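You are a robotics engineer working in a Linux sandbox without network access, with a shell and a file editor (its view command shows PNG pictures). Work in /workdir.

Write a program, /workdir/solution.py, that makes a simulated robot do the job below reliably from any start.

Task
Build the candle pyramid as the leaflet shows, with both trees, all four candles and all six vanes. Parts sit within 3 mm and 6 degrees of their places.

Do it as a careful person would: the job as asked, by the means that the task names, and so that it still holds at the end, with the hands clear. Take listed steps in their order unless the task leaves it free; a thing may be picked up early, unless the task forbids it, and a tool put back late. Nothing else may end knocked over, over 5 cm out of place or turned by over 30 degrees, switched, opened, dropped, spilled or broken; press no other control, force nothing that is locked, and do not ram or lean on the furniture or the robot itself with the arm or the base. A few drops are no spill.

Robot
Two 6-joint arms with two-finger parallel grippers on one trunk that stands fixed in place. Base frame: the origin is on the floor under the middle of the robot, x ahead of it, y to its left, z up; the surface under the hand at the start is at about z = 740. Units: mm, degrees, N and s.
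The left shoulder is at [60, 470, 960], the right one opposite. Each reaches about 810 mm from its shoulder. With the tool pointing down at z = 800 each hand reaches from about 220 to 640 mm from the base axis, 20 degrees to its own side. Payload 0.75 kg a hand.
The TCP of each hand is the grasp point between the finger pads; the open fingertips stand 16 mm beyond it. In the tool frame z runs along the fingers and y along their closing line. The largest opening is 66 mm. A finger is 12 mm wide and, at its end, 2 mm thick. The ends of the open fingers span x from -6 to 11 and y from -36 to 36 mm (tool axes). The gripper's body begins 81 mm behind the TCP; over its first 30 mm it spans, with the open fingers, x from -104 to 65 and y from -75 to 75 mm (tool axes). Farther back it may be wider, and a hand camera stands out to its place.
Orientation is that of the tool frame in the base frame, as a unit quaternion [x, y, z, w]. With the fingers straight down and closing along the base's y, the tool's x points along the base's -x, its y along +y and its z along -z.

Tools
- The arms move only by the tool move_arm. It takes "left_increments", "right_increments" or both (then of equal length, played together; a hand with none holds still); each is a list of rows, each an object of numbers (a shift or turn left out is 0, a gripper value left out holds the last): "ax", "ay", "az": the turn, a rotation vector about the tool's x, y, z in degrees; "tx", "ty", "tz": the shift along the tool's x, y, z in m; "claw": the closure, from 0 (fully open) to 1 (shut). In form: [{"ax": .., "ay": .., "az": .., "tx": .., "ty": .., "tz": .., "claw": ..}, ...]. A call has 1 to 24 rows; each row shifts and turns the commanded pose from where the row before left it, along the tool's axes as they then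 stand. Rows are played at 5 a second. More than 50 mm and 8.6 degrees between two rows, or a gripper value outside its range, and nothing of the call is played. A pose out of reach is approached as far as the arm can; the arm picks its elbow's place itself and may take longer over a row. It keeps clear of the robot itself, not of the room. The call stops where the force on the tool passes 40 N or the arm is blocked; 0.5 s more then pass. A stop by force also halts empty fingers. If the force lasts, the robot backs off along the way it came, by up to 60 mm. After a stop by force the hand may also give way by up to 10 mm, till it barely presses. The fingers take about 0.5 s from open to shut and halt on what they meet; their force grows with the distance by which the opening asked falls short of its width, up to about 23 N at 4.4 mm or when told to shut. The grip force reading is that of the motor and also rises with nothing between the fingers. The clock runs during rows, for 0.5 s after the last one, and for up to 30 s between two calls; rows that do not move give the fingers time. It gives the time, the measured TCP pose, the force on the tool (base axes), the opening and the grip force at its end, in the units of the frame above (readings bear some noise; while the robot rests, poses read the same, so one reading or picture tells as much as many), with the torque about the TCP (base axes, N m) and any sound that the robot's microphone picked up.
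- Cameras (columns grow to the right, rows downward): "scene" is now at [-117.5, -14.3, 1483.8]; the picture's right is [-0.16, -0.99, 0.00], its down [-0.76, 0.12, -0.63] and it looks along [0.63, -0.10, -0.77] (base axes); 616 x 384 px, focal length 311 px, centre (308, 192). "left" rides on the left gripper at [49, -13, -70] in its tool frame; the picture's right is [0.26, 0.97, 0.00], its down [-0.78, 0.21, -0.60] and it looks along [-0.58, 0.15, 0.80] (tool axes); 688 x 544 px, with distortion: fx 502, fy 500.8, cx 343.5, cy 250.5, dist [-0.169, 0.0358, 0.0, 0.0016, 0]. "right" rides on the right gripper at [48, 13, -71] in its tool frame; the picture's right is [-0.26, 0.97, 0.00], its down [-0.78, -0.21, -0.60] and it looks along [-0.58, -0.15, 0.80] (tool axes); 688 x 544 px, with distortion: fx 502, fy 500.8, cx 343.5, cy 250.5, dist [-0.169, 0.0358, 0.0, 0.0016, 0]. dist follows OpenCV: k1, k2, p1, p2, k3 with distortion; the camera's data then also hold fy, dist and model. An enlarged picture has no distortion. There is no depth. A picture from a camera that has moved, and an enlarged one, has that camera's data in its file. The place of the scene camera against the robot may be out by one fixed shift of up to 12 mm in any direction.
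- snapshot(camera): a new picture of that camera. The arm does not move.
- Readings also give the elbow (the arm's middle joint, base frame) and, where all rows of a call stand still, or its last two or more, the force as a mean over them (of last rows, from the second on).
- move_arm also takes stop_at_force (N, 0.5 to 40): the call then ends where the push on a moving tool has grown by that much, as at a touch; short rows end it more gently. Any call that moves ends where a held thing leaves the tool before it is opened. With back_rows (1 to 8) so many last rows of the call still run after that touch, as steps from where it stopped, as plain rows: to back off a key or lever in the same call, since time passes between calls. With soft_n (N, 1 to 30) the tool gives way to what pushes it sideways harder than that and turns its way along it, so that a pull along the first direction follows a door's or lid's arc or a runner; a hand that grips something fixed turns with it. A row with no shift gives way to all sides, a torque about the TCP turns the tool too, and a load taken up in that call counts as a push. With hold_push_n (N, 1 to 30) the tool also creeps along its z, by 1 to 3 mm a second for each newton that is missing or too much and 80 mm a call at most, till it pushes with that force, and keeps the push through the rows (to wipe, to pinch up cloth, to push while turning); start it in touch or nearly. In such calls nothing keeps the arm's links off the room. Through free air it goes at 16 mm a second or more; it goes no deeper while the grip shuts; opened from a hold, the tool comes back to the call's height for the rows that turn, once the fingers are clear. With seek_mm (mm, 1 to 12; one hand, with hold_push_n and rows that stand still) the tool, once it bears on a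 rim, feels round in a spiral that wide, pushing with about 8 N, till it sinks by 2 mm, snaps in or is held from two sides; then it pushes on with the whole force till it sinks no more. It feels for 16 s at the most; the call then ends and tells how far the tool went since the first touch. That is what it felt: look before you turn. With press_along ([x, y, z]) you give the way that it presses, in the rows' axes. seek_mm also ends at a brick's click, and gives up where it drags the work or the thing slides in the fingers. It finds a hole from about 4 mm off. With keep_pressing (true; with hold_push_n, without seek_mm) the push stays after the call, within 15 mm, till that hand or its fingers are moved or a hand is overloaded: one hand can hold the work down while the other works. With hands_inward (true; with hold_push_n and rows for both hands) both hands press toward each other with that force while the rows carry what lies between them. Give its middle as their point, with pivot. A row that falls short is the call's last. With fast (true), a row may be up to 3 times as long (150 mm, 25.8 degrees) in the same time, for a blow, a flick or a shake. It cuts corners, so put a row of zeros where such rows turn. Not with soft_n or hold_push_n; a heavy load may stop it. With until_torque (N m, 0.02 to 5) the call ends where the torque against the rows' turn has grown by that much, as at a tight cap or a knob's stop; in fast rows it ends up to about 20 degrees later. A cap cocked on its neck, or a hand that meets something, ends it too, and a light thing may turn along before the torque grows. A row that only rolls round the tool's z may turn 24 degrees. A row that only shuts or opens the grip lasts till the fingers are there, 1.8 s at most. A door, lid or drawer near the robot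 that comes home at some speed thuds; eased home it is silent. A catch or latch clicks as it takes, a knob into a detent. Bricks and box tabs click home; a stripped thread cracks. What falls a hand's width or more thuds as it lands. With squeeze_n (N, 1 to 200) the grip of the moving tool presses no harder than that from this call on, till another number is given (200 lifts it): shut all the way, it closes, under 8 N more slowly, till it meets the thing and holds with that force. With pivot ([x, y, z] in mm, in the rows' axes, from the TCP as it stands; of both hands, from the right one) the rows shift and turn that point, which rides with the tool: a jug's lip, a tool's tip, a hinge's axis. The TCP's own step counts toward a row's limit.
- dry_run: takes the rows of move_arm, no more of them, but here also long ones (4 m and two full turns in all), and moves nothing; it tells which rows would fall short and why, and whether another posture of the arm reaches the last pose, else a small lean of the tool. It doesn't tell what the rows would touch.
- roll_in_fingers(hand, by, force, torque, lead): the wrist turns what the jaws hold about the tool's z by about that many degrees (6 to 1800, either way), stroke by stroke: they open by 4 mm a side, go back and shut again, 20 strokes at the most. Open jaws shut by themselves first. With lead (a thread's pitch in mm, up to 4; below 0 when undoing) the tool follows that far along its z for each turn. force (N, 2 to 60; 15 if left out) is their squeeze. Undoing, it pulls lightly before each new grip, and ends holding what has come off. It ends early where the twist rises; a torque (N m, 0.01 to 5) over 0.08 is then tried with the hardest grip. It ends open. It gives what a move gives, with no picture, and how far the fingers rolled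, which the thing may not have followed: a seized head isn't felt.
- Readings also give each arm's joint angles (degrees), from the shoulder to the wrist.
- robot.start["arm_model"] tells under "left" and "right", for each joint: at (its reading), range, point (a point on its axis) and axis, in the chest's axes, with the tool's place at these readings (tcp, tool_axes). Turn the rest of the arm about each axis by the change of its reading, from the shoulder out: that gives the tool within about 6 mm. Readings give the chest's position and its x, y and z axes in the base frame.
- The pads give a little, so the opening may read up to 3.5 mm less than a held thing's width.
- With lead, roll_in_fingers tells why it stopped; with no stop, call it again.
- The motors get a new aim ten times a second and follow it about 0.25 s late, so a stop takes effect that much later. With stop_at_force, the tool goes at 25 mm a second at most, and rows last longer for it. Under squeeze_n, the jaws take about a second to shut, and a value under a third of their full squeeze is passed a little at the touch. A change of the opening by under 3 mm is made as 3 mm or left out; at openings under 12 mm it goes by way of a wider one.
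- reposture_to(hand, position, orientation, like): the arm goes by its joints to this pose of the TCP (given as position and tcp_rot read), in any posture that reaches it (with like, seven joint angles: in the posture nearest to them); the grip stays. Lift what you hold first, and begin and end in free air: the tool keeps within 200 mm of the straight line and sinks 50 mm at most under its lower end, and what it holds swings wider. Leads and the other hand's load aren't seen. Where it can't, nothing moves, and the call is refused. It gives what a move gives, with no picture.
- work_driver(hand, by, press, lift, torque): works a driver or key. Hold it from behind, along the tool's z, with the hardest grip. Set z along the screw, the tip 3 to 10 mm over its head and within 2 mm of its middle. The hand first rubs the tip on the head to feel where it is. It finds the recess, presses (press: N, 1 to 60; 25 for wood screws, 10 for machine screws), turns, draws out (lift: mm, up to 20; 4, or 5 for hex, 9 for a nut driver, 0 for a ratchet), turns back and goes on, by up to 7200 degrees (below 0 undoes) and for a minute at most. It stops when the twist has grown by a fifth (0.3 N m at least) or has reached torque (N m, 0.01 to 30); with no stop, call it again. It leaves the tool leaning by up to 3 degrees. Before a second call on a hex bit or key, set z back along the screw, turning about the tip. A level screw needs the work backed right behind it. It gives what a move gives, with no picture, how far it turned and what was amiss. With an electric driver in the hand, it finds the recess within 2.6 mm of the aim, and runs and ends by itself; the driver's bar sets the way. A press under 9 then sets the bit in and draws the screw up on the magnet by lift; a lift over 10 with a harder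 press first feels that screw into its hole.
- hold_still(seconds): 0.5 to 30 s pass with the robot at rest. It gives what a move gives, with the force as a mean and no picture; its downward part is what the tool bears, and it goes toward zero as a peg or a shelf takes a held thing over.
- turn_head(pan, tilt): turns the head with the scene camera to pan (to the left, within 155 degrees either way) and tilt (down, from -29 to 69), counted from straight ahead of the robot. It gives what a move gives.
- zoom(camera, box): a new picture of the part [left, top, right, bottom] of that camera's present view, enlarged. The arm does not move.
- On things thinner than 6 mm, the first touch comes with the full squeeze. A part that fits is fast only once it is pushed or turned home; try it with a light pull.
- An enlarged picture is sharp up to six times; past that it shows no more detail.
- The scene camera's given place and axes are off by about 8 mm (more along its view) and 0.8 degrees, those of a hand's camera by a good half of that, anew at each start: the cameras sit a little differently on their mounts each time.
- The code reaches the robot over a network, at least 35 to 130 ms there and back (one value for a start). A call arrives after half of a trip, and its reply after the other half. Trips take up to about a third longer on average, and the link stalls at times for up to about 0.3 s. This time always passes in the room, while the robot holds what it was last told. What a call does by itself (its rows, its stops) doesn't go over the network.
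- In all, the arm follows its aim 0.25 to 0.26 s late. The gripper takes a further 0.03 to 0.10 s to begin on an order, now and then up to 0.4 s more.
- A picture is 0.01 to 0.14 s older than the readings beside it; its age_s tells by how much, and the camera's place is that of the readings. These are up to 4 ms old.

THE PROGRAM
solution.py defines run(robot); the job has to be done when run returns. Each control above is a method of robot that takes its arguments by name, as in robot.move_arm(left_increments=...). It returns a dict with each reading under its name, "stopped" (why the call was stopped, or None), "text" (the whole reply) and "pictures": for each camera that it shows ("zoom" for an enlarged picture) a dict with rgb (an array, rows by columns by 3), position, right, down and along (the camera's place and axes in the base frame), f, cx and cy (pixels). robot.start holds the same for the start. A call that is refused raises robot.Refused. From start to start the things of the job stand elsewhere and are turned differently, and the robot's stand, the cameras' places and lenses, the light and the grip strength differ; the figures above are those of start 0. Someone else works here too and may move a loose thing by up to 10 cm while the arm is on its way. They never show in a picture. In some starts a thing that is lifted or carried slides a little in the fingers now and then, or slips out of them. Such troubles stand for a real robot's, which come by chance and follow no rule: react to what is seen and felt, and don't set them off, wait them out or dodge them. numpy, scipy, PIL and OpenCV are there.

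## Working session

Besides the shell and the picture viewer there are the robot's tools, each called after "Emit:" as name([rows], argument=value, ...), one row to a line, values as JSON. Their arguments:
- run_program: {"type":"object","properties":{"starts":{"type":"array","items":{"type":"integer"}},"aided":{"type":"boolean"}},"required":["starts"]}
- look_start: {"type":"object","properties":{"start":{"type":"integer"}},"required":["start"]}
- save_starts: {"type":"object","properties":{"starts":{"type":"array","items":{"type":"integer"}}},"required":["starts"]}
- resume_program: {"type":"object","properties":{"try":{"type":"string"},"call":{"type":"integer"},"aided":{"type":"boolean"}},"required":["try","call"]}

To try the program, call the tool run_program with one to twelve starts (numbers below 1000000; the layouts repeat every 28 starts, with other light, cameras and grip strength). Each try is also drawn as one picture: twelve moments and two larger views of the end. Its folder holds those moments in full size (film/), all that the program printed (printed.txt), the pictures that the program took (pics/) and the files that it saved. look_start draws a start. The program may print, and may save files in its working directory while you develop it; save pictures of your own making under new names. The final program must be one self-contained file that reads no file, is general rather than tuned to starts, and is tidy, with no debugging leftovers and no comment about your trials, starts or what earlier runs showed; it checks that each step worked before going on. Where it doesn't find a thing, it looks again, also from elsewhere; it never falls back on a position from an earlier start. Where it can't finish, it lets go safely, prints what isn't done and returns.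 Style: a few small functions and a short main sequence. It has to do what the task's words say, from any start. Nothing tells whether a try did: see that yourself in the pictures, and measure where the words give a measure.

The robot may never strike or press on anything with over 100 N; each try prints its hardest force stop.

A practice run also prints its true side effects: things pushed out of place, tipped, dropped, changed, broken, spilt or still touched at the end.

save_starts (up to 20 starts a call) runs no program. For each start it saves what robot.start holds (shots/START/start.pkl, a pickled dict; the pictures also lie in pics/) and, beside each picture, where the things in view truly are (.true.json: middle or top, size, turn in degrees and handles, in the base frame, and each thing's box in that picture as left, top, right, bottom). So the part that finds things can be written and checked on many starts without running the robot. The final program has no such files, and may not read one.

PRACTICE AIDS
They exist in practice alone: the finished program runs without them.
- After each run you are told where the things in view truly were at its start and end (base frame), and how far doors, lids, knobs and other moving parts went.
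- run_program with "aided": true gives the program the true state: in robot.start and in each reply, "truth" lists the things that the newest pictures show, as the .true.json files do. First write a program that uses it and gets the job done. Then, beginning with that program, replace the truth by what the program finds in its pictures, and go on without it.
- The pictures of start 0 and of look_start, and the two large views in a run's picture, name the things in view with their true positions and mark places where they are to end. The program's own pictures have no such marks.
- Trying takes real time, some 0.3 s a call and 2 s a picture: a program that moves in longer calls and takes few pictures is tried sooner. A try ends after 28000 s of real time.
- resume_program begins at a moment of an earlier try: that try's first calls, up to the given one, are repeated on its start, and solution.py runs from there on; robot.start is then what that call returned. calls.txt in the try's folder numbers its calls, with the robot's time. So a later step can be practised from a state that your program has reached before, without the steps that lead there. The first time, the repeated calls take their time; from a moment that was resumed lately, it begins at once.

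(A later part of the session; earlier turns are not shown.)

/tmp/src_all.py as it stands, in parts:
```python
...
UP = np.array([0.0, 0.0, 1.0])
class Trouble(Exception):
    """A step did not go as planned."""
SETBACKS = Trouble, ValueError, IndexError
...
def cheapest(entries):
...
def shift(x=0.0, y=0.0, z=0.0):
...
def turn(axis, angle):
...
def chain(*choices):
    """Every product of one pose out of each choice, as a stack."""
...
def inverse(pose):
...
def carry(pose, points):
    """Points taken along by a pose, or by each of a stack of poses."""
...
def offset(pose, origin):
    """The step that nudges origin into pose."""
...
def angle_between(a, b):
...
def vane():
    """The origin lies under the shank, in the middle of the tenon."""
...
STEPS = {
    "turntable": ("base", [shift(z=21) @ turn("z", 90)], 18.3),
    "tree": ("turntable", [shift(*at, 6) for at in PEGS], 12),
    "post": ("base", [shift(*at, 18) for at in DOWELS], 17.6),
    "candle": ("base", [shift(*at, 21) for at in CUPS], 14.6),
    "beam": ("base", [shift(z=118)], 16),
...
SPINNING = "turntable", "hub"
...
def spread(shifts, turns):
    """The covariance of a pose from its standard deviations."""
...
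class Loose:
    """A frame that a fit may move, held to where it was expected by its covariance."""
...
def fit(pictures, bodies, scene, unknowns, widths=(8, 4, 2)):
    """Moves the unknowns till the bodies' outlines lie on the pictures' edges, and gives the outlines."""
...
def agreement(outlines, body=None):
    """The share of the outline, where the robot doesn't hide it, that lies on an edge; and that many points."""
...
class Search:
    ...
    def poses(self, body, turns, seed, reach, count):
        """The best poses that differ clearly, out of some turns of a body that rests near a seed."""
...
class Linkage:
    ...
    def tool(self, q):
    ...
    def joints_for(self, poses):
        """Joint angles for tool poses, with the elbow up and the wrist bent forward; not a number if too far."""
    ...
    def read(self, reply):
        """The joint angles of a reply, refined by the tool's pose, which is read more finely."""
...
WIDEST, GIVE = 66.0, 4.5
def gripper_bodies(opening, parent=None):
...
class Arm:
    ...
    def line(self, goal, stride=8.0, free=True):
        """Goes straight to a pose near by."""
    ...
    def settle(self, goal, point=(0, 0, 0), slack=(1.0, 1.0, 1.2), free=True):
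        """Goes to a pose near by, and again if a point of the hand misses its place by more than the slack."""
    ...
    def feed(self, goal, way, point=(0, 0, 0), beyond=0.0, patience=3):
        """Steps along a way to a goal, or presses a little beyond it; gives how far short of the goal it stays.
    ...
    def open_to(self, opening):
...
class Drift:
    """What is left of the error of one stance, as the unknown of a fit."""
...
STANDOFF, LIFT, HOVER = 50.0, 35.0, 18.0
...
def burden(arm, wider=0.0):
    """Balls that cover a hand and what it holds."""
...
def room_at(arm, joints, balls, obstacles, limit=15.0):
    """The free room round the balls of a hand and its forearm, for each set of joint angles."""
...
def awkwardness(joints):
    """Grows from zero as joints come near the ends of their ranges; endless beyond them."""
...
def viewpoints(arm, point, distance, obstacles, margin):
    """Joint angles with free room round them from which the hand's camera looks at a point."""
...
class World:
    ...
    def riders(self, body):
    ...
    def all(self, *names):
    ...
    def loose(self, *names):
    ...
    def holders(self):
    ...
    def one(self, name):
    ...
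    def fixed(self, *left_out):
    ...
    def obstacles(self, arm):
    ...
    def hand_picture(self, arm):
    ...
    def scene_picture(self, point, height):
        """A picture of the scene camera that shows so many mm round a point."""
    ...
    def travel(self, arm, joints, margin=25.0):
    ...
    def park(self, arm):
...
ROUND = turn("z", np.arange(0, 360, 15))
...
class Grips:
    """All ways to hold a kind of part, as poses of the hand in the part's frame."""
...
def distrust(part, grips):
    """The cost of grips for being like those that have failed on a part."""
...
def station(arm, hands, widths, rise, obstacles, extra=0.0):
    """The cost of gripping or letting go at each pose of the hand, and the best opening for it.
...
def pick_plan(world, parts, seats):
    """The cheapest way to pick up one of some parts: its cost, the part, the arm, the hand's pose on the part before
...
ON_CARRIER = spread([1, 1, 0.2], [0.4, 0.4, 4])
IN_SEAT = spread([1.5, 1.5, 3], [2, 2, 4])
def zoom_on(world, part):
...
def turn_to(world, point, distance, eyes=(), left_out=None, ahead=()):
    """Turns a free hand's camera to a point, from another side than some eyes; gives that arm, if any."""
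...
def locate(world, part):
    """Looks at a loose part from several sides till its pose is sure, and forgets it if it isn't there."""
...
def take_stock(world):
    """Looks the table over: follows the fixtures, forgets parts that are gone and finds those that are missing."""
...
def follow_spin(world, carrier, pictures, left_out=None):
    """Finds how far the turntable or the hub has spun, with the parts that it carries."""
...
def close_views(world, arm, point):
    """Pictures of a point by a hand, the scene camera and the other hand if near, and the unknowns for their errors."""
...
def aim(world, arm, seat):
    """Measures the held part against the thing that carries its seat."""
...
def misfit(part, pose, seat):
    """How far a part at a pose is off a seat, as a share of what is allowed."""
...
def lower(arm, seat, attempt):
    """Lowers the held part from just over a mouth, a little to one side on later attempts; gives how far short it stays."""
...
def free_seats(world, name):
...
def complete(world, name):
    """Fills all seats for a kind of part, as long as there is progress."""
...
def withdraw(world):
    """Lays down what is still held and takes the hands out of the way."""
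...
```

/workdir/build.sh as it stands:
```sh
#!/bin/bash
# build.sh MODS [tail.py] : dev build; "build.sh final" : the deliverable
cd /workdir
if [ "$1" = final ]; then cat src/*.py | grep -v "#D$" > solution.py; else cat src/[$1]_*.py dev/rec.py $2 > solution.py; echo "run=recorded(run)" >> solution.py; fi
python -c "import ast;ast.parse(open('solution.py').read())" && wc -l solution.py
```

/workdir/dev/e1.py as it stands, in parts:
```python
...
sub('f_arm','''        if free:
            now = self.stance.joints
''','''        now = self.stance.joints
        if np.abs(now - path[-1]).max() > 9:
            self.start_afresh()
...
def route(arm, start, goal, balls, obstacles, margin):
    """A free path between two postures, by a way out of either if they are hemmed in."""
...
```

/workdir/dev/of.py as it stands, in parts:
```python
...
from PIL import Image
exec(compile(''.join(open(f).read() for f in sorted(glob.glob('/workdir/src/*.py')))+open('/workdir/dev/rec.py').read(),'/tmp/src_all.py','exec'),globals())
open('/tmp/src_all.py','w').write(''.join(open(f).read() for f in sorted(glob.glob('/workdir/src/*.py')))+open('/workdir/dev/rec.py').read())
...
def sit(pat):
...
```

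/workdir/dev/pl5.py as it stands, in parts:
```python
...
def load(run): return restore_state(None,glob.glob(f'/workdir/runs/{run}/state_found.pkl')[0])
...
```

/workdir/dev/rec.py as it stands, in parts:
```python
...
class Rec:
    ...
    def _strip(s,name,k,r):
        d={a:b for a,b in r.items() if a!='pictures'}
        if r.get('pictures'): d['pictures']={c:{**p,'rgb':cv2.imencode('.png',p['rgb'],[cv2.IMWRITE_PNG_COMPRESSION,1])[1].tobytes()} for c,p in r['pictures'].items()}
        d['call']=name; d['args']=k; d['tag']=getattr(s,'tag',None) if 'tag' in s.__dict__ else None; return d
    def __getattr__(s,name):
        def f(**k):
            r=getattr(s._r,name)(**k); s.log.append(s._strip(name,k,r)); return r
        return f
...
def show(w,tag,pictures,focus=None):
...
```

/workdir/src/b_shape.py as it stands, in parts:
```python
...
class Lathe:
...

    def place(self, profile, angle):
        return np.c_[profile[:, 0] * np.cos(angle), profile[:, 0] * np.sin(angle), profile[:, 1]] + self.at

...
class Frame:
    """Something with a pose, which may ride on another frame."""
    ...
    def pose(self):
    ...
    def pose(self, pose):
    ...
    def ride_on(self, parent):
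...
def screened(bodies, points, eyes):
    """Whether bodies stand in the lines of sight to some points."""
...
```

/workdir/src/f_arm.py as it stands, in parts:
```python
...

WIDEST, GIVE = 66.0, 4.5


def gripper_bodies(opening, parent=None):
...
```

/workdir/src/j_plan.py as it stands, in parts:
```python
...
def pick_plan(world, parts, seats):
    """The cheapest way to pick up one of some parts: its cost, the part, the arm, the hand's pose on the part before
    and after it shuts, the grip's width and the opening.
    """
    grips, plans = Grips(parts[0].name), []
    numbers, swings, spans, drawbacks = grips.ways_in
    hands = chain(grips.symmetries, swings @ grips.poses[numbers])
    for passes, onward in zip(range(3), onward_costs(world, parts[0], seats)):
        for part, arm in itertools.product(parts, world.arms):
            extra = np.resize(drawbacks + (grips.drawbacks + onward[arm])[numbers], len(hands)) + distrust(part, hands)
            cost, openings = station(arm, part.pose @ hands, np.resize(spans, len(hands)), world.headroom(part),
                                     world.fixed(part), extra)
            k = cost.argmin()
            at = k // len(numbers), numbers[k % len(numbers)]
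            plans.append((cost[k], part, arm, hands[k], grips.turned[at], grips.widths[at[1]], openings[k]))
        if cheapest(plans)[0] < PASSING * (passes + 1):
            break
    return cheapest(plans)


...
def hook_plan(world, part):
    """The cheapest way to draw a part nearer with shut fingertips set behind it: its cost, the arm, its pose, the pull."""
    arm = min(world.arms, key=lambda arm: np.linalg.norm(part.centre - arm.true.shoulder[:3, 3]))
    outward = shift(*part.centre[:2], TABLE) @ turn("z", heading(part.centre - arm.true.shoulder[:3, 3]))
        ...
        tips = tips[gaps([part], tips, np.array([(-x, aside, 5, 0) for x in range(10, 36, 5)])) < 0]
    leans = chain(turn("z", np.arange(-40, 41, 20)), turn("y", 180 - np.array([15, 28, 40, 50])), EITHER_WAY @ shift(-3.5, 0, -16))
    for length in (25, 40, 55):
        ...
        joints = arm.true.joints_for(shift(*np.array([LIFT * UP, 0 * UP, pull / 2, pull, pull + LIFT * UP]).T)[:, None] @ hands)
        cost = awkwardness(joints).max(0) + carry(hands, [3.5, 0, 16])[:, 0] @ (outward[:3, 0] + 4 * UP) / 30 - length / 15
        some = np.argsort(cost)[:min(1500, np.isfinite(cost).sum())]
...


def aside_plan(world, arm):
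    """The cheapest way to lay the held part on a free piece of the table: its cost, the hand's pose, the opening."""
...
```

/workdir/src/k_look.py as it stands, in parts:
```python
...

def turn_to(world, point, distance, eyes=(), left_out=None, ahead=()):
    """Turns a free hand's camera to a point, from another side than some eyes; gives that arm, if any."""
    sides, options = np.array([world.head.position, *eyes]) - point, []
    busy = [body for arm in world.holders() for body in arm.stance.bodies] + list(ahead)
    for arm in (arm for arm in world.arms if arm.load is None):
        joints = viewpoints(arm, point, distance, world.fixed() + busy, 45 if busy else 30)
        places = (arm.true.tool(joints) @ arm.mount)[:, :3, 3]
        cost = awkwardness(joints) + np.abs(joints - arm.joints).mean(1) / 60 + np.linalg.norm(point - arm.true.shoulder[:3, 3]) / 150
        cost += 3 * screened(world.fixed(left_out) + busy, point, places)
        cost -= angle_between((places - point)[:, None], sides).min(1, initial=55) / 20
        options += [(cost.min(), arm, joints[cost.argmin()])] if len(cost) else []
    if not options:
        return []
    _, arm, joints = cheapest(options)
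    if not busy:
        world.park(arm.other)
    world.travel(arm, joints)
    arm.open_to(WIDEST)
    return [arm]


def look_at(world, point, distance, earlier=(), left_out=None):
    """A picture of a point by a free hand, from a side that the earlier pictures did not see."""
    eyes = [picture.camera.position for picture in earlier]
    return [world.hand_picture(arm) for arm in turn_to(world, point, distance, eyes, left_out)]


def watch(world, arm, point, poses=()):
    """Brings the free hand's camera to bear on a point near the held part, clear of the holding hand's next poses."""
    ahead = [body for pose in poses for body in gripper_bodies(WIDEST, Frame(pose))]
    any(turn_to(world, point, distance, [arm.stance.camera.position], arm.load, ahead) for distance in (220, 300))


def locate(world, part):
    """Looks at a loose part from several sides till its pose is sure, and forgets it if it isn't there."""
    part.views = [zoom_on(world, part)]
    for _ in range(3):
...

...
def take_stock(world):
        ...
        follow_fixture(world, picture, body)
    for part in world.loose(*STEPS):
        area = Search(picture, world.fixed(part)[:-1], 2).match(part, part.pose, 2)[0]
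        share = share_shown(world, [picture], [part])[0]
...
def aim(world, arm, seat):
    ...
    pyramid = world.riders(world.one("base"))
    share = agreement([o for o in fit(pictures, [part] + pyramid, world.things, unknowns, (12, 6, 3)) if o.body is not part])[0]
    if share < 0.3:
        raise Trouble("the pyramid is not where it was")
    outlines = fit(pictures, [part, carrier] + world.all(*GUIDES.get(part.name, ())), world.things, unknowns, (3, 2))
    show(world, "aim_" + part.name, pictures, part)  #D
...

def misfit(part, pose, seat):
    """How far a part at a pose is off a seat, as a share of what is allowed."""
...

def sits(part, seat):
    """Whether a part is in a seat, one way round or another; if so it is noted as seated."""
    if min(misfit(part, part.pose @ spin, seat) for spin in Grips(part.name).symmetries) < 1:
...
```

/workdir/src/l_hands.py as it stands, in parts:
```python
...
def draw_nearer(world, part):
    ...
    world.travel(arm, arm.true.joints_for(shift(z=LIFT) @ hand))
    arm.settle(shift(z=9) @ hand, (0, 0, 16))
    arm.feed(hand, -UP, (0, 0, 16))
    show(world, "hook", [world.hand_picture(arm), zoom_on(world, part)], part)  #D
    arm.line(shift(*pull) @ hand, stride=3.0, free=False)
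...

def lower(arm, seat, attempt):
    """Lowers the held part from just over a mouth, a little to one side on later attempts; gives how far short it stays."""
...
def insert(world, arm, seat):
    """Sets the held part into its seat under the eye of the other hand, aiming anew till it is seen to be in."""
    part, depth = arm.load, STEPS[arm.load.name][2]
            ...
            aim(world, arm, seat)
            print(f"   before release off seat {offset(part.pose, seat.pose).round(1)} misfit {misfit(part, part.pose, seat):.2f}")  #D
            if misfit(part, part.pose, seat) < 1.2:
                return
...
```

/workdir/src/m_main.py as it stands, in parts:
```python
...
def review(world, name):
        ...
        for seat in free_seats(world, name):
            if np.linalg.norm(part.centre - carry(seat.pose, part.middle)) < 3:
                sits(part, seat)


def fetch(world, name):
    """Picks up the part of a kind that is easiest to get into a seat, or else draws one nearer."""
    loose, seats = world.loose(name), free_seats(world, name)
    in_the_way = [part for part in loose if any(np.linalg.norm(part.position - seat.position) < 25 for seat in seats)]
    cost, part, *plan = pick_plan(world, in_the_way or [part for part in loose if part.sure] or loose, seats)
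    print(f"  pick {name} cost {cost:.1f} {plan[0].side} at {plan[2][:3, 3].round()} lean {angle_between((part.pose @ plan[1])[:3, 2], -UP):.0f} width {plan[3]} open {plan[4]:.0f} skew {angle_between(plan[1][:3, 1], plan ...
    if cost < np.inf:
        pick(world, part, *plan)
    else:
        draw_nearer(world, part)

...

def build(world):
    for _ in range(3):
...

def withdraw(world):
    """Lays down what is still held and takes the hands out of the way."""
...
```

```bash
cd /workdir/dev && cat > sub.py <<'EOF'
def _p(f): return f if f.startswith('/') else '/workdir/src/'+f+('' if f.endswith('.py') else '.py')
def sub(f,a,b):
    f=_p(f); s=open(f).read(); assert s.count(a)==1,(f,a,s.count(a)); open(f,'w').write(s.replace(a,b))
def cut(f,a,b,new):
    "replace from the start of a up to (not including) b; b None = to the end"
    f=_p(f); s=open(f).read(); i=s.index(a); j=len(s) if b is None else s.index(b,i+1); open(f,'w').write(s[:i]+new+s[j:])
EOF
python e1.py && cat > e2.py <<'EOF'
from sub import *
sub('f_arm','''        now = self.stance.joints
        if np.abs(now - path[-1]).max() > 9:
''','''        now = self.stance.joints
        if np.linalg.norm(offset(*self.nominal.tool(np.array([now, path[-1]]))) * [1, 1, 1, 5, 5, 5]) > 45:
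''')
cut('l_hands','def lower(','def place(','''def lower(arm, seat, attempt, height):
    """Lowers the held part from a height over its seat, a little to one side on later attempts; gives how far short it stays."""
    way, foot = -seat.pose[:3, 2], arm.load.local[:3, 3]
    aside = turn("z", 137.5 * attempt) @ shift(0.45 * np.sqrt(max(attempt - 1, 0))) @ turn("z", -137.5 * attempt)
    goal = seat.pose @ aside @ inverse(arm.load.local)
    arm.settle(shift(*-way * height) @ goal, foot, (0.8, 0.8, 1.5), free=height > STEPS[arm.load.name][2])
    return arm.feed(goal, way, foot, 5.0, 8)


def insert(world, arm, seat):
    """Sets the held part into its seat under the eye of the other hand, aiming anew till it is seen to be in.

    A part that has entered is not drawn out again, as it might take its carrier along.
    """
    part, depth = arm.load, STEPS[arm.load.name][2]
    for attempt in range(7):
        if has_entered(part, seat):
            height = rise(part, seat) + 3
        else:
            height, goal = depth + 3, seat.pose @ inverse(part.local)
            if attempt:
                arm.line(shift(z=depth + HOVER - 6 - rise(part, seat)) @ arm.pose, stride=5.0, free=False)
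            if attempt % 3 == 0:
                watch(world, arm, part.position - HOVER / 2 * UP, [goal, goal @ shift(z=-STANDOFF)])
            aim(world, arm, seat)
        short = lower(arm, seat, attempt, height)
        print(f"   attempt {attempt} short {short:.1f}")  #D
        aim(world, arm, seat)
        print(f"   before release off seat {offset(part.pose, seat.pose).round(1)} misfit {misfit(part, part.pose, seat):.2f}")  #D
        if (short < 3 and misfit(part, part.pose, seat) < 1.2) or (attempt > 1 and sticks(part, seat)):
            return
    raise Trouble(f"the {part.name} does not go into its place")


def press_home(world, part, seat):
    """Presses a vane down into its slot with shut fingertips; gives the arm that did it."""
    cost, arm, hand = press_plan(world, part)
    if cost == np.inf:
        raise Trouble(f"no hand can press the {part.name} home")
    print(f"  press {arm.side} cost {cost:.1f} lean {angle_between(hand[:3, 2], -UP):.0f} rise {rise(part, seat):.1f}")  #D
    world.park(arm.other)
    arm.open_to(0)
    world.travel(arm, arm.true.joints_for(shift(z=LIFT) @ hand))
    arm.settle(shift(z=7) @ hand, FINGERTIP)
    arm.feed(shift(z=-rise(part, seat)) @ hand, -UP, FINGERTIP, 6.0, 6)
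    show(world, "press", [world.hand_picture(arm), zoom_on(world, part)], part)  #D
    arm.line(shift(z=LIFT + 15) @ hand, stride=5.0, free=False)
    return turn_to(world, part.centre, 220, left_out=part) or arm


def confirm(world, arm, part, seat):
    """Checks by a hand's camera that a part sits in its seat, and presses it home if it sticks."""
    part.parent, part.local = seat.parent, seat.local
    share = measure_seated(world, arm, part, seat)
    for _ in range(3):
        if share > 0.5 and sticks(part, seat):
            share = measure_seated(world, press_home(world, part, seat), part, seat)
    if share < 0.5 or not sits(part, seat):
        part.ride_on(None)
        part.seat, part.sure = None, False
        raise Trouble(f"the {part.name} does not seem to sit in its place")


''')
sub('l_hands','''    arm.settle(shift(z=9) @ hand, (0, 0, 16))
    arm.feed(hand, -UP, (0, 0, 16))
''','''    arm.settle(shift(z=9) @ hand, FINGERTIP)
    arm.feed(hand, -UP, FINGERTIP)
''')
sub('f_arm','WIDEST, GIVE = 66.0, 4.5\n','WIDEST, GIVE = 66.0, 4.5\nFINGERTIP = np.array([3.5, 0.0, 16.0])\n')
sub('j_plan','EITHER_WAY @ shift(-3.5, 0, -16))','EITHER_WAY @ shift(*-FINGERTIP))')
sub('j_plan','carry(hands, [3.5, 0, 16])','carry(hands, FINGERTIP)')
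sub('j_plan','def aside_plan(','''def press_plan(world, vane):
    """The cheapest way to set shut fingertips on a vane, over its tenon: its cost, the arm and its pose."""
    spot = shift(*carry(vane.pose, [2, 0, 13.2]))
    hands = chain(spot, ROUND, turn("y", [180, 168, 156, 144]), ROUND[::3] @ shift(*-FINGERTIP))
    leaning = (angle_between(hands[:, :3, 2], -UP) / 30) ** 2
    costs = {arm: station(arm, hands, 0.0, LIFT + 15, world.fixed(vane), leaning)[0] for arm in world.arms}
    return cheapest((cost.min(), arm, hands[cost.argmin()]) for arm, cost in costs.items())


def aside_plan(''')
cut('k_look','def turn_to(','def locate(','''def turn_to(world, point, distance, eyes=(), left_out=None, ahead=()):
    """Turns a free hand's camera to a point, from another side than some eyes; gives that arm, if any."""
    sides, options = np.array([world.head.position, *eyes]) - point, []
    busy = [body for arm in world.holders() for body in arm.stance.bodies] + list(ahead)
    for arm in (arm for arm in world.arms if arm.load is None):
        joints = viewpoints(arm, point, distance, world.fixed() + busy, 45 if busy else 30)
        places = (arm.true.tool(joints) @ arm.mount)[:, :3, 3]
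        cost = awkwardness(joints) + np.abs(joints - arm.joints).mean(1) / 60 + np.linalg.norm(point - arm.true.shoulder[:3, 3]) / 150
        cost += 3 * screened(world.fixed(left_out) + busy, point, places)
        cost -= angle_between((places - point)[:, None], sides).min(1, initial=55) / 20
        options += [(cost.min(), arm, joints[cost.argmin()])] if len(cost) else []
    if not options:
        return None
    _, arm, joints = cheapest(options)
    if not busy:
        world.park(arm.other)
    world.travel(arm, joints)
    arm.open_to(WIDEST)
    return arm


def look_at(world, point, distance, earlier=(), left_out=None):
    """A picture of a point by a free hand, from a side that the earlier pictures did not see; a list of one or none."""
    arm = turn_to(world, point, distance, [picture.camera.position for picture in earlier], left_out)
    return [world.hand_picture(arm)] if arm else []


def watch(world, arm, point, poses=()):
    """Brings the free hand's camera to bear on a point near the held part, clear of the holding hand's next poses."""
    ahead = [body for pose in poses for body in gripper_bodies(WIDEST, Frame(pose))]
    for distance in (220, 300):
        if turn_to(world, point, distance, [arm.stance.camera.position], arm.load, ahead):
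            break


''')
cut('k_look','def sits(',None,'''def rise(part, seat):
    return carry(inverse(seat.pose), part.position)[2]


def has_entered(part, seat):
    """Whether the foot of a part has gone into the mouth of a seat."""
    off = offset(inverse(seat.pose) @ part.pose, np.eye(4))
    return np.hypot(*off[:2]) < 2.8 and -3 < off[2] < STEPS[part.name][2] - 4 and np.hypot(*off[3:5]) < 12


def sticks(part, seat):
    """Whether a vane is in its slot, but not all the way."""
    return part.name == "vane" and has_entered(part, seat) and rise(part, seat) > 2


def sits(part, seat):
    """Whether a part is in a seat, one way round or another; if so it is noted as seated."""
    if sticks(part, seat) or min(misfit(part, part.pose @ spin, seat) for spin in Grips(part.name).symmetries) < 1:
        part.ride_on(seat.parent)
        part.seat = seat
    return part.seat is seat


def measure_seated(world, arm, part, seat):
    """Measures a part that is in its seat or nearly so; gives the share of its outline that was seen."""
    pictures, errors = close_views(world, arm, part.centre)
    follow_spin(world, seat.parent, pictures, part)
    follow_spin(world, part, pictures)
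    unknowns = [Loose(part, IN_SEAT), Loose(seat.parent, ON_CARRIER), *errors]
    share = agreement(fit(pictures, world.riders(world.one("base")), world.things, unknowns, (14, 7, 3, 2)), part)[0]
    show(world, "seated_" + part.name, pictures, part)  #D
    print(f"   after release share {share:.2f} off seat {offset(part.pose, seat.pose).round(1)}")  #D
    return share


def inspect(world):
    """Looks at the pyramid from several sides; gives the parts that are not clearly seen in their seats."""
    base, pictures, doubtful = world.one("base"), [], []
    for _ in range(3):
        pictures += look_at(world, base.position + 90 * UP, 330, pictures)
    errors = [Drift(picture.camera.parent, spread(0.8, 0.12)) for picture in pictures]
    pictures.append(world.scene_picture(base.position + 90 * UP, 380))
    for name in SPINNING:
        follow_spin(world, world.one(name), pictures)
    fit(pictures, world.riders(base), world.things, [*errors, Loose(pictures[-1].camera, spread(0.01, 0.08))], (8, 4, 2))
    for part in world.all(*STEPS):
        share, hits = agreement(fit(pictures, [part], world.things, [Loose(part, IN_SEAT)], (6, 3, 2)))
        print(f"   inspect {part.name} share {share:.2f} hits {hits} off {offset(part.pose, part.seat.pose).round(1)}")  #D
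        if share < 0.3 or misfit(part, part.seat) > 1 or sticks(part, part.seat):
            doubtful.append(part)
    show(world, "inspect", pictures)  #D
    return doubtful
''')
cut('k_look','def misfit(','def rise(','''def misfit(part, seat):
    """How far a part is off a seat, turned the best way round, as a share of what is allowed."""
    offs = np.array([offset(pose, seat.pose) for pose in part.pose @ Grips(part.name).symmetries])
    twists = np.abs(offs[:, 5]) / 9 * (part.name in ("beam", "vane"))
    return np.max([np.linalg.norm(offs[:, :3], axis=1) / 2.6, np.linalg.norm(offs[:, 3:5], axis=1) / 5.5, twists], 0).min()


''')
sub('k_look','''    if sticks(part, seat) or min(misfit(part, part.pose @ spin, seat) for spin in Grips(part.name).symmetries) < 1:
        part.ride_on(seat.parent)
        part.seat = seat
    return part.seat is seat
''','''    part.seat = seat if sticks(part, seat) or misfit(part, seat) < 1 else None
    part.ride_on(part.seat and seat.parent)
    return part.seat is seat
''')
sub('k_look','"""Whether a part is in a seat, one way round or another; if so it is noted as seated."""','"""Whether a part is in a seat; it is noted as seated or as loose accordingly."""')
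sub('l_hands','misfit {misfit(part, part.pose, seat):.2f}','misfit {misfit(part, seat):.2f}')
sub('l_hands','misfit(part, part.pose, seat) < 1.2','misfit(part, seat) < 1.2')
sub('k_look','''    for part in world.loose(*STEPS):
        area =''','''    for hub in (hub for hub in world.all("hub") if len(world.riders(hub)) > 1):
        follow_spin(world, hub, [zoom_on(world, world.one("base"))])
    for part in world.loose(*STEPS):
        area =''')
sub('m_main','''            if np.linalg.norm(part.centre - carry(seat.pose, part.middle)) < 3:
                sits(part, seat)
''','''            if sits(part, seat):
                break
''')
cut('m_main','def build(','def withdraw(','''def look_again(world, part):
    """Takes a second, close look at a seated part that is in doubt."""
    try:
        confirm(world, turn_to(world, part.centre, 220, left_out=part) or world.arms[0], part, part.seat)
    except SETBACKS as trouble:
        print("Setback:", trouble)


def build(world):
    for _ in range(3):
        for name in STEPS:
            if free_seats(world, name):
                take_stock(world)
                complete(world, name)
        for part in inspect(world):
            look_again(world, part)
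        if not world.loose(*STEPS):
            return
    raise Trouble("some parts do not stay in their places")


''')
sub('j_plan','''            extra = np.resize(drawbacks + (grips.drawbacks + onward[arm])[numbers], len(hands)) + distrust(part, hands)
''','''            extra = np.resize(drawbacks + (grips.drawbacks + onward[arm])[numbers], len(hands)) + distrust(part, hands)
''')
sub('m_main','''    in_the_way = [part for part in loose if any(np.linalg.norm(part.position - seat.position) < 25 for seat in seats)]
    cost, part, *plan = pick_plan(world, in_the_way or [part for part in loose if part.sure] or loose, seats)
''','''    in_the_way = [part for part in loose if any(np.linalg.norm(part.position - seat.position) < 25 for seat in seats)]
    close_by = [part for part in loose if np.linalg.norm(part.centre - world.one("base").centre) < 240]
    for parts in filter(None, (in_the_way, close_by, loose)):
        cost, part, *plan = pick_plan(world, parts, seats)
        if cost < 12 or (cost < np.inf and parts is in_the_way):
            break
''')
sub('m_main','''"""Picks up the part of a kind that is easiest to get into a seat, or else draws one nearer."""''','''"""Picks up a part of a kind, first of all one that lies where the pyramid grows, or else draws one nearer."""''')
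sub('/workdir/dev/rec.py',"""        if r.get('pictures'): d['pictures']={c:{**p,'rgb':cv2.imencode('.png',p['rgb'],[cv2.IMWRITE_PNG_COMPRESSION,1])[1].tobytes()} for c,p in r['pictures'].items()}
""","")
sub('/workdir/dev/rec.py',"""            r=getattr(s._r,name)(**k);""","""            if len(s.log)>2000 or len(s.log)%20==0 and open('out.txt').read().count('Setback')>9: raise KeyError('dev stop')
            r=getattr(s._r,name)(**k);""")
EOF
python e2.py && python t1.py | tail -1 && cat > t3.py <<'EOF'
from of import *
w,pics,part=sit('033_start91/ov/1075')
arm=w.arms[0]; t=time.time()
p=route(arm,arm.joints,arm.rest,burden(arm),w.obstacles(arm),25); print(time.time()-t)
print(arm.true.tool(np.array(p))[:,:3,3].round(), room_at(arm,np.array(p),burden(arm),w.obstacles(arm),45))
w,pics,part=sit('033_start93/ov/0954')
seat=min(free_seats(w,'vane'),key=lambda s:np.linalg.norm(s.position-part.position))
print(rise(part,seat),sticks(part,seat),misfit(part,seat)); t=time.time()
c,a,h=press_plan(w,part); print(c,a.side,h,time.time()-t)
EOF
python t3.py; grep -n "def ride_on" -B3 -A8 ../src/b_shape.py
```

```text
-x [ 15.  14.   2.  -1.  -2. -12. -26. -35. -45.] [0. 0. 0. 0. 0. 0. 0. 0. 0.]
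0.9224505424499512
[[ 302.   88.  794.]
 [ 288.   74.  808.]
 [ 302.   60.  822.]
 [ 288.   46.  836.]
 [ 292.   31.  980.]
 [ 268.  557. 1086.]
 [ 282.  543. 1100.]] [20.63 20.58 27.59 45.   45.   45.   45.  ]
3.888464034547269 True 1.5721923352163234
0.22814019498138527 left [[  0.01   0.99   0.15 463.88]
 [  0.99   0.01  -0.15  47.47]
 [ -0.15   0.15  -0.98 946.62]
 [  0.     0.     0.     1.  ]] 0.19895267486572266
138-    def position(self):
139-        return self.pose[:3, 3]
140-
141:    def ride_on(self, parent):
142-        pose, self.parent = self.pose, parent
143-        self.pose = pose
144-
145-    def rides_on(self, frame):
146-        return frame is self or (self.parent is not None and self.parent.rides_on(frame))
147-
148-
149-class Body(Frame):
```

```bash
cd /workdir && cat runs/03[23]*/out.txt runs/032*/printed.txt 2>/dev/null | grep "aim all" | awk '{print int($7*10)}' | sort -n | uniq -c | tr '\n' ' '; echo; cat runs/032*/out.txt runs/033_start{86,89,91,92}/out.txt | grep "aim all" | awk '$7<0.55' | cut -c1-60; grep -n "def agreement" -A12 src/d_vision.py
```

```text
     23 0      26 1       2 2       2 3       1 4       2 5       4 6      52 7     166 8      58 9       5 10 
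251:def agreement(outlines, body=None):
252-    """The share of the outline, where the robot doesn't hide it, that lies on an edge; and that many points."""
253-    hits = total = 0
254-    for outline in outlines:
255-        if body in (None, outline.body):
256-            limit = np.hypot(1.1, 0.3 * outline.picture.scale(outline.body.centre))
257-            close = (outline.weight > 0) & (np.abs(outline.misses()) < limit)
258-            hits, total = hits + close.sum(), total + (close | ~outline.hidden).sum()
259-    return hits / max(total, 1), hits
260-
261-
262-# ---------------------------------------------------------------- searching
263-
```

```bash
cd /workdir/dev && cat > e3.py <<'EOF'
from sub import *
cut('k_look','def has_entered(','def sits(','''def has_entered(part, seat):
    """Whether a part has gone into the mouth of a seat."""
    relative = inverse(seat.pose) @ part.pose
    highest = np.max(carry(relative, part.corners)[:, 2] - part.corners[:, 2])
    return np.hypot(*relative[:2, 3]) < 2.8 and -3 < highest < STEPS[part.name][2] - 3 and relative[2, 2] > 0.975


def in_slot(part, seat):
    """Whether a part is a vane in its slot, from which it would lift the hub if it were drawn out."""
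    return part.name == "vane" and has_entered(part, seat)


def sticks(part, seat):
    return in_slot(part, seat) and rise(part, seat) > 2


''')
sub('k_look','''    part.seat = seat if sticks(part, seat) or misfit(part, seat) < 1 else None''','''    part.seat = seat if in_slot(part, seat) or misfit(part, seat) < 1 else None''')
sub('k_look','''    share = agreement([o for o in fit(pictures, [part] + pyramid, world.things, unknowns, (12, 6, 3)) if o.body is not part])[0]
    if share < 0.3:
        raise Trouble("the pyramid is not where it was")
''','''    outlines = fit(pictures, [part] + pyramid, world.things, unknowns, (12, 6, 3))
    share = agreement([outline for outline in outlines if outline.body is not part])[0]
    if min(share, agreement(outlines, carrier)[0]) < 0.33:
        raise Trouble("the pyramid is not where it was")
''')
sub('l_hands','''    insert(world, arm, seat)
    part.ride_on(None)
''','''    try:
        insert(world, arm, seat)
    except Trouble:
        if not in_slot(part, seat):
            raise
    part.ride_on(None)
''')
sub('l_hands','''aiming anew till it is seen to be in.

    A part that has entered is not drawn out again, as it might take its carrier along.
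    """''','''aiming anew till it is seen to be in."""''')
sub('l_hands','''        if (short < 3 and misfit(part, seat) < 1.2) or (attempt > 1 and sticks(part, seat)):
''','''        if (short < 3 and misfit(part, seat) < 1.2) or (attempt > 1 and in_slot(part, seat)):
''')
sub('m_main','''            if sits(part, seat):
                break
''','''            if np.linalg.norm(part.centre - carry(seat.pose, part.middle)) < 18 and sits(part, seat):
                break
''')
EOF
python e3.py && python t3.py | tail -6 && cd .. && ./build.sh a-m && cat > dev/mon.sh <<'EOF'
#!/bin/bash
while true; do echo "$(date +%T) $(free -m | awk '/Mem/{print $3}') $(ps -eo rss,pcpu,comm --sort=-rss | awk 'NR>1 && NR<10 && $1>60000{printf "%d/%d ", $1/1000, $2}')"; sleep 120; done >> /tmp/mon.txt
EOF
chmod +x dev/mon.sh; (setsid nohup dev/mon.sh >/dev/null 2>&1 &); rm -rf runs/0[012]*/ov runs/0[012]*/pics runs/03[01]*/pics
```

```text
 [ 282.  543. 1100.]] [20.63 20.58 27.59 45.   45.   45.   45.  ]
3.888464034547269 True 1.5721923352163234
0.22814019498138527 left [[  0.01   0.99   0.15 463.88]
 [  0.99   0.01  -0.15  47.47]
 [ -0.15   0.15  -0.98 946.62]
 [  0.     0.     0.     1.  ]] 0.19804120063781738
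2467 solution.py
```

Emit:
run_program(starts=[94,95,96,97,98,99])

```text
start 94: the program ran to its end; ended at 2148 s after 1226 calls; force stops 0; side effects: none; picture: runs/034_start94/film.png
truly, at the start (base frame, mm): pyramid base middle [440.0, 39.0, 760.0], turned -93.0 degrees; slim candle middle [348.0, -155.0, 783.0], turned -90.0 degrees; slim candle middle [348.0, -221.0, 783.0], turned -90.0 degrees; slim candle middle [348.0, -287.0, 783.0], turned -90.0 degrees; slim candle middle [348.0, -353.0, 783.0], turned -90.0 degrees; turntable middle [749.0, -251.0, 763.0], turned 57.0 degrees; little fir tree middle [623.0, -387.0, 780.0], turned -178.0 degrees; little fir tree middle [443.0, -453.0, 758.0], turned 139.0 degrees; turned post middle [518.0, -280.0, 806.0], turned -90.0 degrees; turned post middle [518.0, -328.0, 806.0], turned -90.0 degrees; cross beam middle [608.0, -260.0, 764.0], turned -90.0 degrees; centre shaft middle [518.0, -376.0, 810.0], turned -90.0 degrees; fan hub middle [450.0, -511.0, 765.0], turned 158.0 degrees; fan vane middle [551.0, 548.0, 752.0], turned -43.0 degrees; fan vane middle [526.0, 207.0, 752.0], turned -15.0 degrees; fan vane middle [329.0, 232.0, 752.0], turned 122.0 degrees
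truly, at the end (base frame, mm): pyramid base middle [441.0, 40.0, 760.0], turned -94.0 degrees; slim candle middle [366.0, -26.0, 796.0], turned -138.0 degrees; slim candle middle [507.0, -35.0, 796.0], turned 26.0 degrees; slim candle middle [375.0, 114.0, 796.0], turned -17.0 degrees; slim candle middle [516.0, 106.0, 796.0], turned 25.0 degrees; turntable middle [441.0, 39.0, 784.0], turned 83.0 degrees; little fir tree middle [408.0, 44.0, 800.0], turned -163.0 degrees; little fir tree middle [475.0, 35.0, 800.0], turned -72.0 degrees; turned post middle [446.0, 114.0, 816.0], turned 2.0 degrees; turned post middle [437.0, -35.0, 816.0], turned 118.0 degrees; cross beam middle [442.0, 39.0, 864.0], turned -93.0 degrees; centre shaft middle [442.0, 39.0, 848.0], turned 41.0 degrees; fan hub middle [443.0, 39.0, 914.0], turned 165.0 degrees; fan vane middle [461.0, -26.0, 910.0], turned -74.0 degrees; fan vane middle [395.0, -8.0, 912.0], turned -136.0 degrees; fan vane middle [426.0, 104.0, 912.0], turned 105.0 degrees
The pyramid is built.
calls 1227 cpu 449 MB 1517

start 95: the program ran to its end; ended at 2066 s after 1190 calls; force stops 0; side effects: none; picture: runs/034_start95/film.png
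truly, at the start (base frame, mm): pyramid base middle [482.0, 36.0, 760.0], turned -89.0 degrees; slim candle middle [315.0, -218.0, 783.0], turned -89.0 degrees; slim candle middle [317.0, -284.0, 783.0], turned -89.0 degrees; slim candle middle [318.0, -350.0, 783.0], turned -89.0 degrees; slim candle middle [320.0, -416.0, 783.0], turned -89.0 degrees; turntable middle [481.0, -246.0, 771.0], turned -89.0 degrees; little fir tree middle [574.0, -130.0, 772.0], turned -76.0 degrees; little fir tree middle [251.0, -369.0, 772.0], turned -160.0 degrees; turned post middle [488.0, -339.0, 806.0], turned -89.0 degrees; turned post middle [489.0, -387.0, 806.0], turned -89.0 degrees; cross beam middle [606.0, -373.0, 760.0], turned 24.0 degrees; centre shaft middle [490.0, -435.0, 810.0], turned -89.0 degrees; fan hub middle [481.0, -565.0, 765.0], turned -7.0 degrees; fan vane middle [349.0, 402.0, 768.0], turned 0.0 degrees; fan vane middle [457.0, 509.0, 754.0], turned 42.0 degrees; fan vane middle [287.0, 105.0, 752.0], turned 53.0 degrees
truly, at the end (base frame, mm): pyramid base middle [482.0, 36.0, 760.0], turned -89.0 degrees; slim candle middle [413.0, -36.0, 796.0], turned -119.0 degrees; slim candle middle [411.0, 105.0, 796.0], turned 2.0 degrees; slim candle middle [555.0, -34.0, 796.0], turned 48.0 degrees; slim candle middle [552.0, 107.0, 796.0], turned -119.0 degrees; turntable middle [482.0, 35.0, 784.0], turned 93.0 degrees; little fir tree middle [449.0, 34.0, 800.0], turned -52.0 degrees; little fir tree middle [516.0, 37.0, 800.0], turned 87.0 degrees; turned post middle [484.0, -39.0, 816.0], turned 62.0 degrees; turned post middle [481.0, 111.0, 816.0], turned 32.0 degrees; cross beam middle [482.0, 36.0, 864.0], turned 91.0 degrees; centre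 shaft middle [482.0, 35.0, 848.0], turned -59.0 degrees; fan hub middle [481.0, 36.0, 914.0], turned 31.0 degrees; fan vane middle [480.0, 103.0, 910.0], turned 91.0 degrees; fan vane middle [540.0, 2.0, 911.0], turned -30.0 degrees; fan vane middle [422.0, 68.0, 911.0], turned 152.0 degrees
The pyramid is built.
calls 1191 cpu 413 MB 1522

start 96: the program ran to its end; ended at 2899 s after 1599 calls; force stops 0; side effects: py vane6 is still touched; picture: runs/034_start96/film.png
truly, at the start (base frame, mm): pyramid base middle [493.0, -51.0, 760.0], turned -173.0 degrees; slim candle middle [348.0, -255.0, 783.0], turned -90.0 degrees; slim candle middle [348.0, -321.0, 783.0], turned -90.0 degrees; slim candle middle [348.0, -387.0, 783.0], turned -90.0 degrees; slim candle middle [348.0, -453.0, 783.0], turned -90.0 degrees; turntable middle [513.0, -287.0, 771.0], turned -90.0 degrees; little fir tree middle [685.0, -255.0, 772.0], turned 128.0 degrees; little fir tree middle [440.0, -475.0, 780.0], turned -93.0 degrees; turned post middle [518.0, -380.0, 806.0], turned -90.0 degrees; turned post middle [518.0, -428.0, 806.0], turned -90.0 degrees; cross beam middle [671.0, -431.0, 752.0], turned -163.0 degrees; centre shaft middle [518.0, -476.0, 810.0], turned -90.0 degrees; fan hub middle [333.0, -573.0, 765.0], turned 129.0 degrees; fan vane middle [399.0, 354.0, 753.0], turned 60.0 degrees; fan vane middle [510.0, 436.0, 752.0], turned 77.0 degrees; fan vane middle [398.0, 161.0, 768.0], turned 1.0 degrees
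truly, at the end (base frame, mm): pyramid base middle [495.0, -48.0, 760.0], turned -173.0 degrees; slim candle middle [574.0, -109.0, 796.0], turned 6.0 degrees; slim candle middle [433.0, -127.0, 796.0], turned -144.0 degrees; slim candle middle [416.0, 14.0, 796.0], turned -22.0 degrees; slim candle middle [556.0, 31.0, 796.0], turned -158.0 degrees; turntable middle [495.0, -48.0, 784.0], turned 7.0 degrees; little fir tree middle [491.0, -14.0, 800.0], turned -151.0 degrees; little fir tree middle [499.0, -81.0, 800.0], turned 138.0 degrees; turned post middle [420.0, -57.0, 816.0], turned 7.0 degrees; turned post middle [569.0, -39.0, 816.0], turned -24.0 degrees; cross beam middle [495.0, -48.0, 864.0], turned -173.0 degrees; centre shaft middle [495.0, -48.0, 848.0], turned 104.0 degrees; fan hub middle [517.0, -601.0, 765.0], turned 84.0 degrees; fan vane middle [571.0, -642.0, 762.0], turned -38.0 degrees; fan vane middle [456.0, -630.0, 762.0], turned -154.0 degrees; fan vane middle [526.0, -535.0, 762.0], turned 82.0 degrees
Setback: the vane does not seem to sit in its place
Setback: the left arm cannot reach there
Setback: the left arm did not get where it was sent
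Setback: the pyramid is not where it was
Setback: the fingers did not close on the vane as expected
Setback: the fingers did not close on the vane as expected
KeyError: 'dev stop'
calls 1600 cpu 729 MB 1474

start 97: the program ran to its end; ended at 1963 s after 1175 calls; force stops 0; side effects: none; picture: runs/034_start97/film.png
truly, at the start (base frame, mm): pyramid base middle [451.0, 50.0, 760.0], turned -85.0 degrees; slim candle middle [334.0, -150.0, 783.0], turned -89.0 degrees; slim candle middle [336.0, -216.0, 783.0], turned -89.0 degrees; slim candle middle [338.0, -282.0, 783.0], turned -89.0 degrees; slim candle middle [339.0, -348.0, 783.0], turned -89.0 degrees; turntable middle [500.0, -179.0, 771.0], turned -89.0 degrees; little fir tree middle [612.0, -385.0, 780.0], turned -79.0 degrees; little fir tree middle [607.0, -223.0, 780.0], turned 157.0 degrees; turned post middle [507.0, -271.0, 806.0], turned -89.0 degrees; turned post middle [508.0, -319.0, 806.0], turned -89.0 degrees; cross beam middle [625.0, 26.0, 746.0], turned -88.0 degrees; centre shaft middle [510.0, -367.0, 810.0], turned -89.0 degrees; fan hub middle [520.0, -453.0, 765.0], turned -44.0 degrees; fan vane middle [405.0, 365.0, 768.0], turned -7.0 degrees; fan vane middle [309.0, 240.0, 752.0], turned 120.0 degrees; fan vane middle [650.0, 400.0, 760.0], turned -125.0 degrees
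truly, at the end (base frame, mm): pyramid base middle [451.0, 50.0, 760.0], turned -85.0 degrees; slim candle middle [386.0, -26.0, 796.0], turned -85.0 degrees; slim candle middle [375.0, 115.0, 796.0], turned 19.0 degrees; slim candle middle [527.0, -15.0, 796.0], turned -115.0 degrees; slim candle middle [516.0, 125.0, 796.0], turned 65.0 degrees; turntable middle [451.0, 49.0, 784.0], turned -87.0 degrees; little fir tree middle [417.0, 47.0, 800.0], turned -63.0 degrees; little fir tree middle [485.0, 51.0, 800.0], turned 147.0 degrees; turned post middle [457.0, -25.0, 816.0], turned -23.0 degrees; turned post middle [445.0, 124.0, 816.0], turned 35.0 degrees; cross beam middle [451.0, 50.0, 864.0], turned -85.0 degrees; centre shaft middle [451.0, 50.0, 848.0], turned 33.0 degrees; fan hub middle [451.0, 51.0, 914.0], turned 57.0 degrees; fan vane middle [416.0, -6.0, 913.0], turned -121.0 degrees; fan vane middle [519.0, 50.0, 911.0], turned -1.0 degrees; fan vane middle [421.0, 112.0, 909.0], turned 117.0 degrees
The pyramid is built.
calls 1176 cpu 398 MB 1509

start 98: the program ran to its end; ended at 1721 s after 1038 calls; force stops 0; side effects: none; picture: runs/034_start98/film.png
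truly, at the start (base frame, mm): pyramid base middle [410.0, -76.0, 760.0], turned -98.0 degrees; slim candle middle [284.0, -276.0, 783.0], turned -94.0 degrees; slim candle middle [279.0, -342.0, 783.0], turned -94.0 degrees; slim candle middle [275.0, -408.0, 783.0], turned -94.0 degrees; slim candle middle [270.0, -474.0, 783.0], turned -94.0 degrees; turntable middle [409.0, -308.0, 771.0], turned -101.0 degrees; little fir tree middle [713.0, -330.0, 772.0], turned 54.0 degrees; little fir tree middle [385.0, -402.0, 780.0], turned 129.0 degrees; turned post middle [445.0, -412.0, 806.0], turned -94.0 degrees; turned post middle [442.0, -460.0, 806.0], turned -94.0 degrees; cross beam middle [509.0, -499.0, 758.0], turned -96.0 degrees; centre shaft middle [439.0, -508.0, 810.0], turned -94.0 degrees; fan hub middle [355.0, -475.0, 773.0], turned 79.0 degrees; fan vane middle [400.0, 443.0, 755.0], turned -137.0 degrees; fan vane middle [379.0, 303.0, 768.0], turned -3.0 degrees; fan vane middle [375.0, 218.0, 768.0], turned -3.0 degrees
truly, at the end (base frame, mm): pyramid base middle [410.0, -76.0, 760.0], turned -98.0 degrees; slim candle middle [349.0, 3.0, 796.0], turned 98.0 degrees; slim candle middle [330.0, -137.0, 796.0], turned -52.0 degrees; slim candle middle [490.0, -16.0, 796.0], turned 23.0 degrees; slim candle middle [470.0, -156.0, 796.0], turned -128.0 degrees; turntable middle [410.0, -77.0, 784.0], turned -99.0 degrees; little fir tree middle [444.0, -82.0, 800.0], turned 155.0 degrees; little fir tree middle [376.0, -71.0, 800.0], turned -163.0 degrees; turned post middle [420.0, -2.0, 816.0], turned -173.0 degrees; turned post middle [400.0, -151.0, 816.0], turned 83.0 degrees; cross beam middle [410.0, -77.0, 864.0], turned -98.0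 degrees; centre shaft middle [411.0, -76.0, 848.0], turned 94.0 degrees; fan hub middle [412.0, -76.0, 914.0], turned -160.0 degrees; fan vane middle [463.0, -120.0, 910.0], turned -40.0 degrees; fan vane middle [360.0, -32.0, 912.0], turned 139.0 degrees; fan vane middle [423.0, -10.0, 911.0], turned 80.0 degrees
The pyramid is built.
calls 1039 cpu 339 MB 1487

start 99: the program ran to its end; ended at 3517 s after 1699 calls; force stops 0; side effects: none; picture: runs/034_start99/film.png
truly, at the start (base frame, mm): pyramid base middle [428.0, 80.0, 760.0], turned 175.0 degrees; slim candle middle [298.0, -155.0, 783.0], turned -90.0 degrees; slim candle middle [298.0, -221.0, 783.0], turned -90.0 degrees; slim candle middle [298.0, -287.0, 783.0], turned -90.0 degrees; slim candle middle [298.0, -353.0, 783.0], turned -90.0 degrees; turntable middle [540.0, -149.0, 771.0], turned -84.0 degrees; little fir tree middle [392.0, -440.0, 772.0], turned 86.0 degrees; little fir tree middle [279.0, -92.0, 772.0], turned 24.0 degrees; turned post middle [468.0, -280.0, 806.0], turned -90.0 degrees; turned post middle [468.0, -328.0, 806.0], turned -90.0 degrees; cross beam middle [604.0, -276.0, 753.0], turned 5.0 degrees; centre shaft middle [468.0, -376.0, 810.0], turned -90.0 degrees; fan hub middle [421.0, -131.0, 773.0], turned 171.0 degrees; fan vane middle [293.0, 567.0, 752.0], turned -85.0 degrees; fan vane middle [381.0, 398.0, 760.0], turned 167.0 degrees; fan vane middle [469.0, 583.0, 752.0], turned 26.0 degrees
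truly, at the end (base frame, mm): pyramid base middle [429.0, 80.0, 760.0], turned 175.0 degrees; slim candle middle [352.0, 16.0, 796.0], turned -34.0 degrees; slim candle middle [364.0, 157.0, 796.0], turned 56.0 degrees; slim candle middle [505.0, 145.0, 796.0], turned 70.0 degrees; turntable middle [429.0, 80.0, 784.0], turned 0.0 degrees; little fir tree middle [429.0, 114.0, 800.0], turned 85.0 degrees; little fir tree middle [429.0, 46.0, 800.0], turned -37.0 degrees; turned post middle [354.0, 87.0, 816.0], turned 44.0 degrees; turned post middle [503.0, 74.0, 816.0], turned -97.0 degrees; cross beam middle [429.0, 80.0, 864.0], turned -5.0 degrees; fan hub middle [429.0, 81.0, 914.0], turned -174.0 degrees; fan vane middle [294.0, 563.0, 752.0], turned -86.0 degrees; fan vane middle [468.0, 26.0, 912.0], turned -55.0 degrees; fan vane middle [438.0, 573.0, 749.0], turned 7.0 degrees; fan vane middle [402.0, 19.0, 912.0], turned -113.0 degrees; fan vane middle [389.0, 136.0, 910.0], turned 126.0 degrees
Setback: the pyramid is not where it was
Setback: the vane is no longer where it was
Setback: no vane is in sight
Setback: no vane is in sight
Setback: no vane is in sight
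Setback: the vane is no longer where it was
KeyError: 'dev stop'
calls 1700 cpu 1328 MB 1480
```

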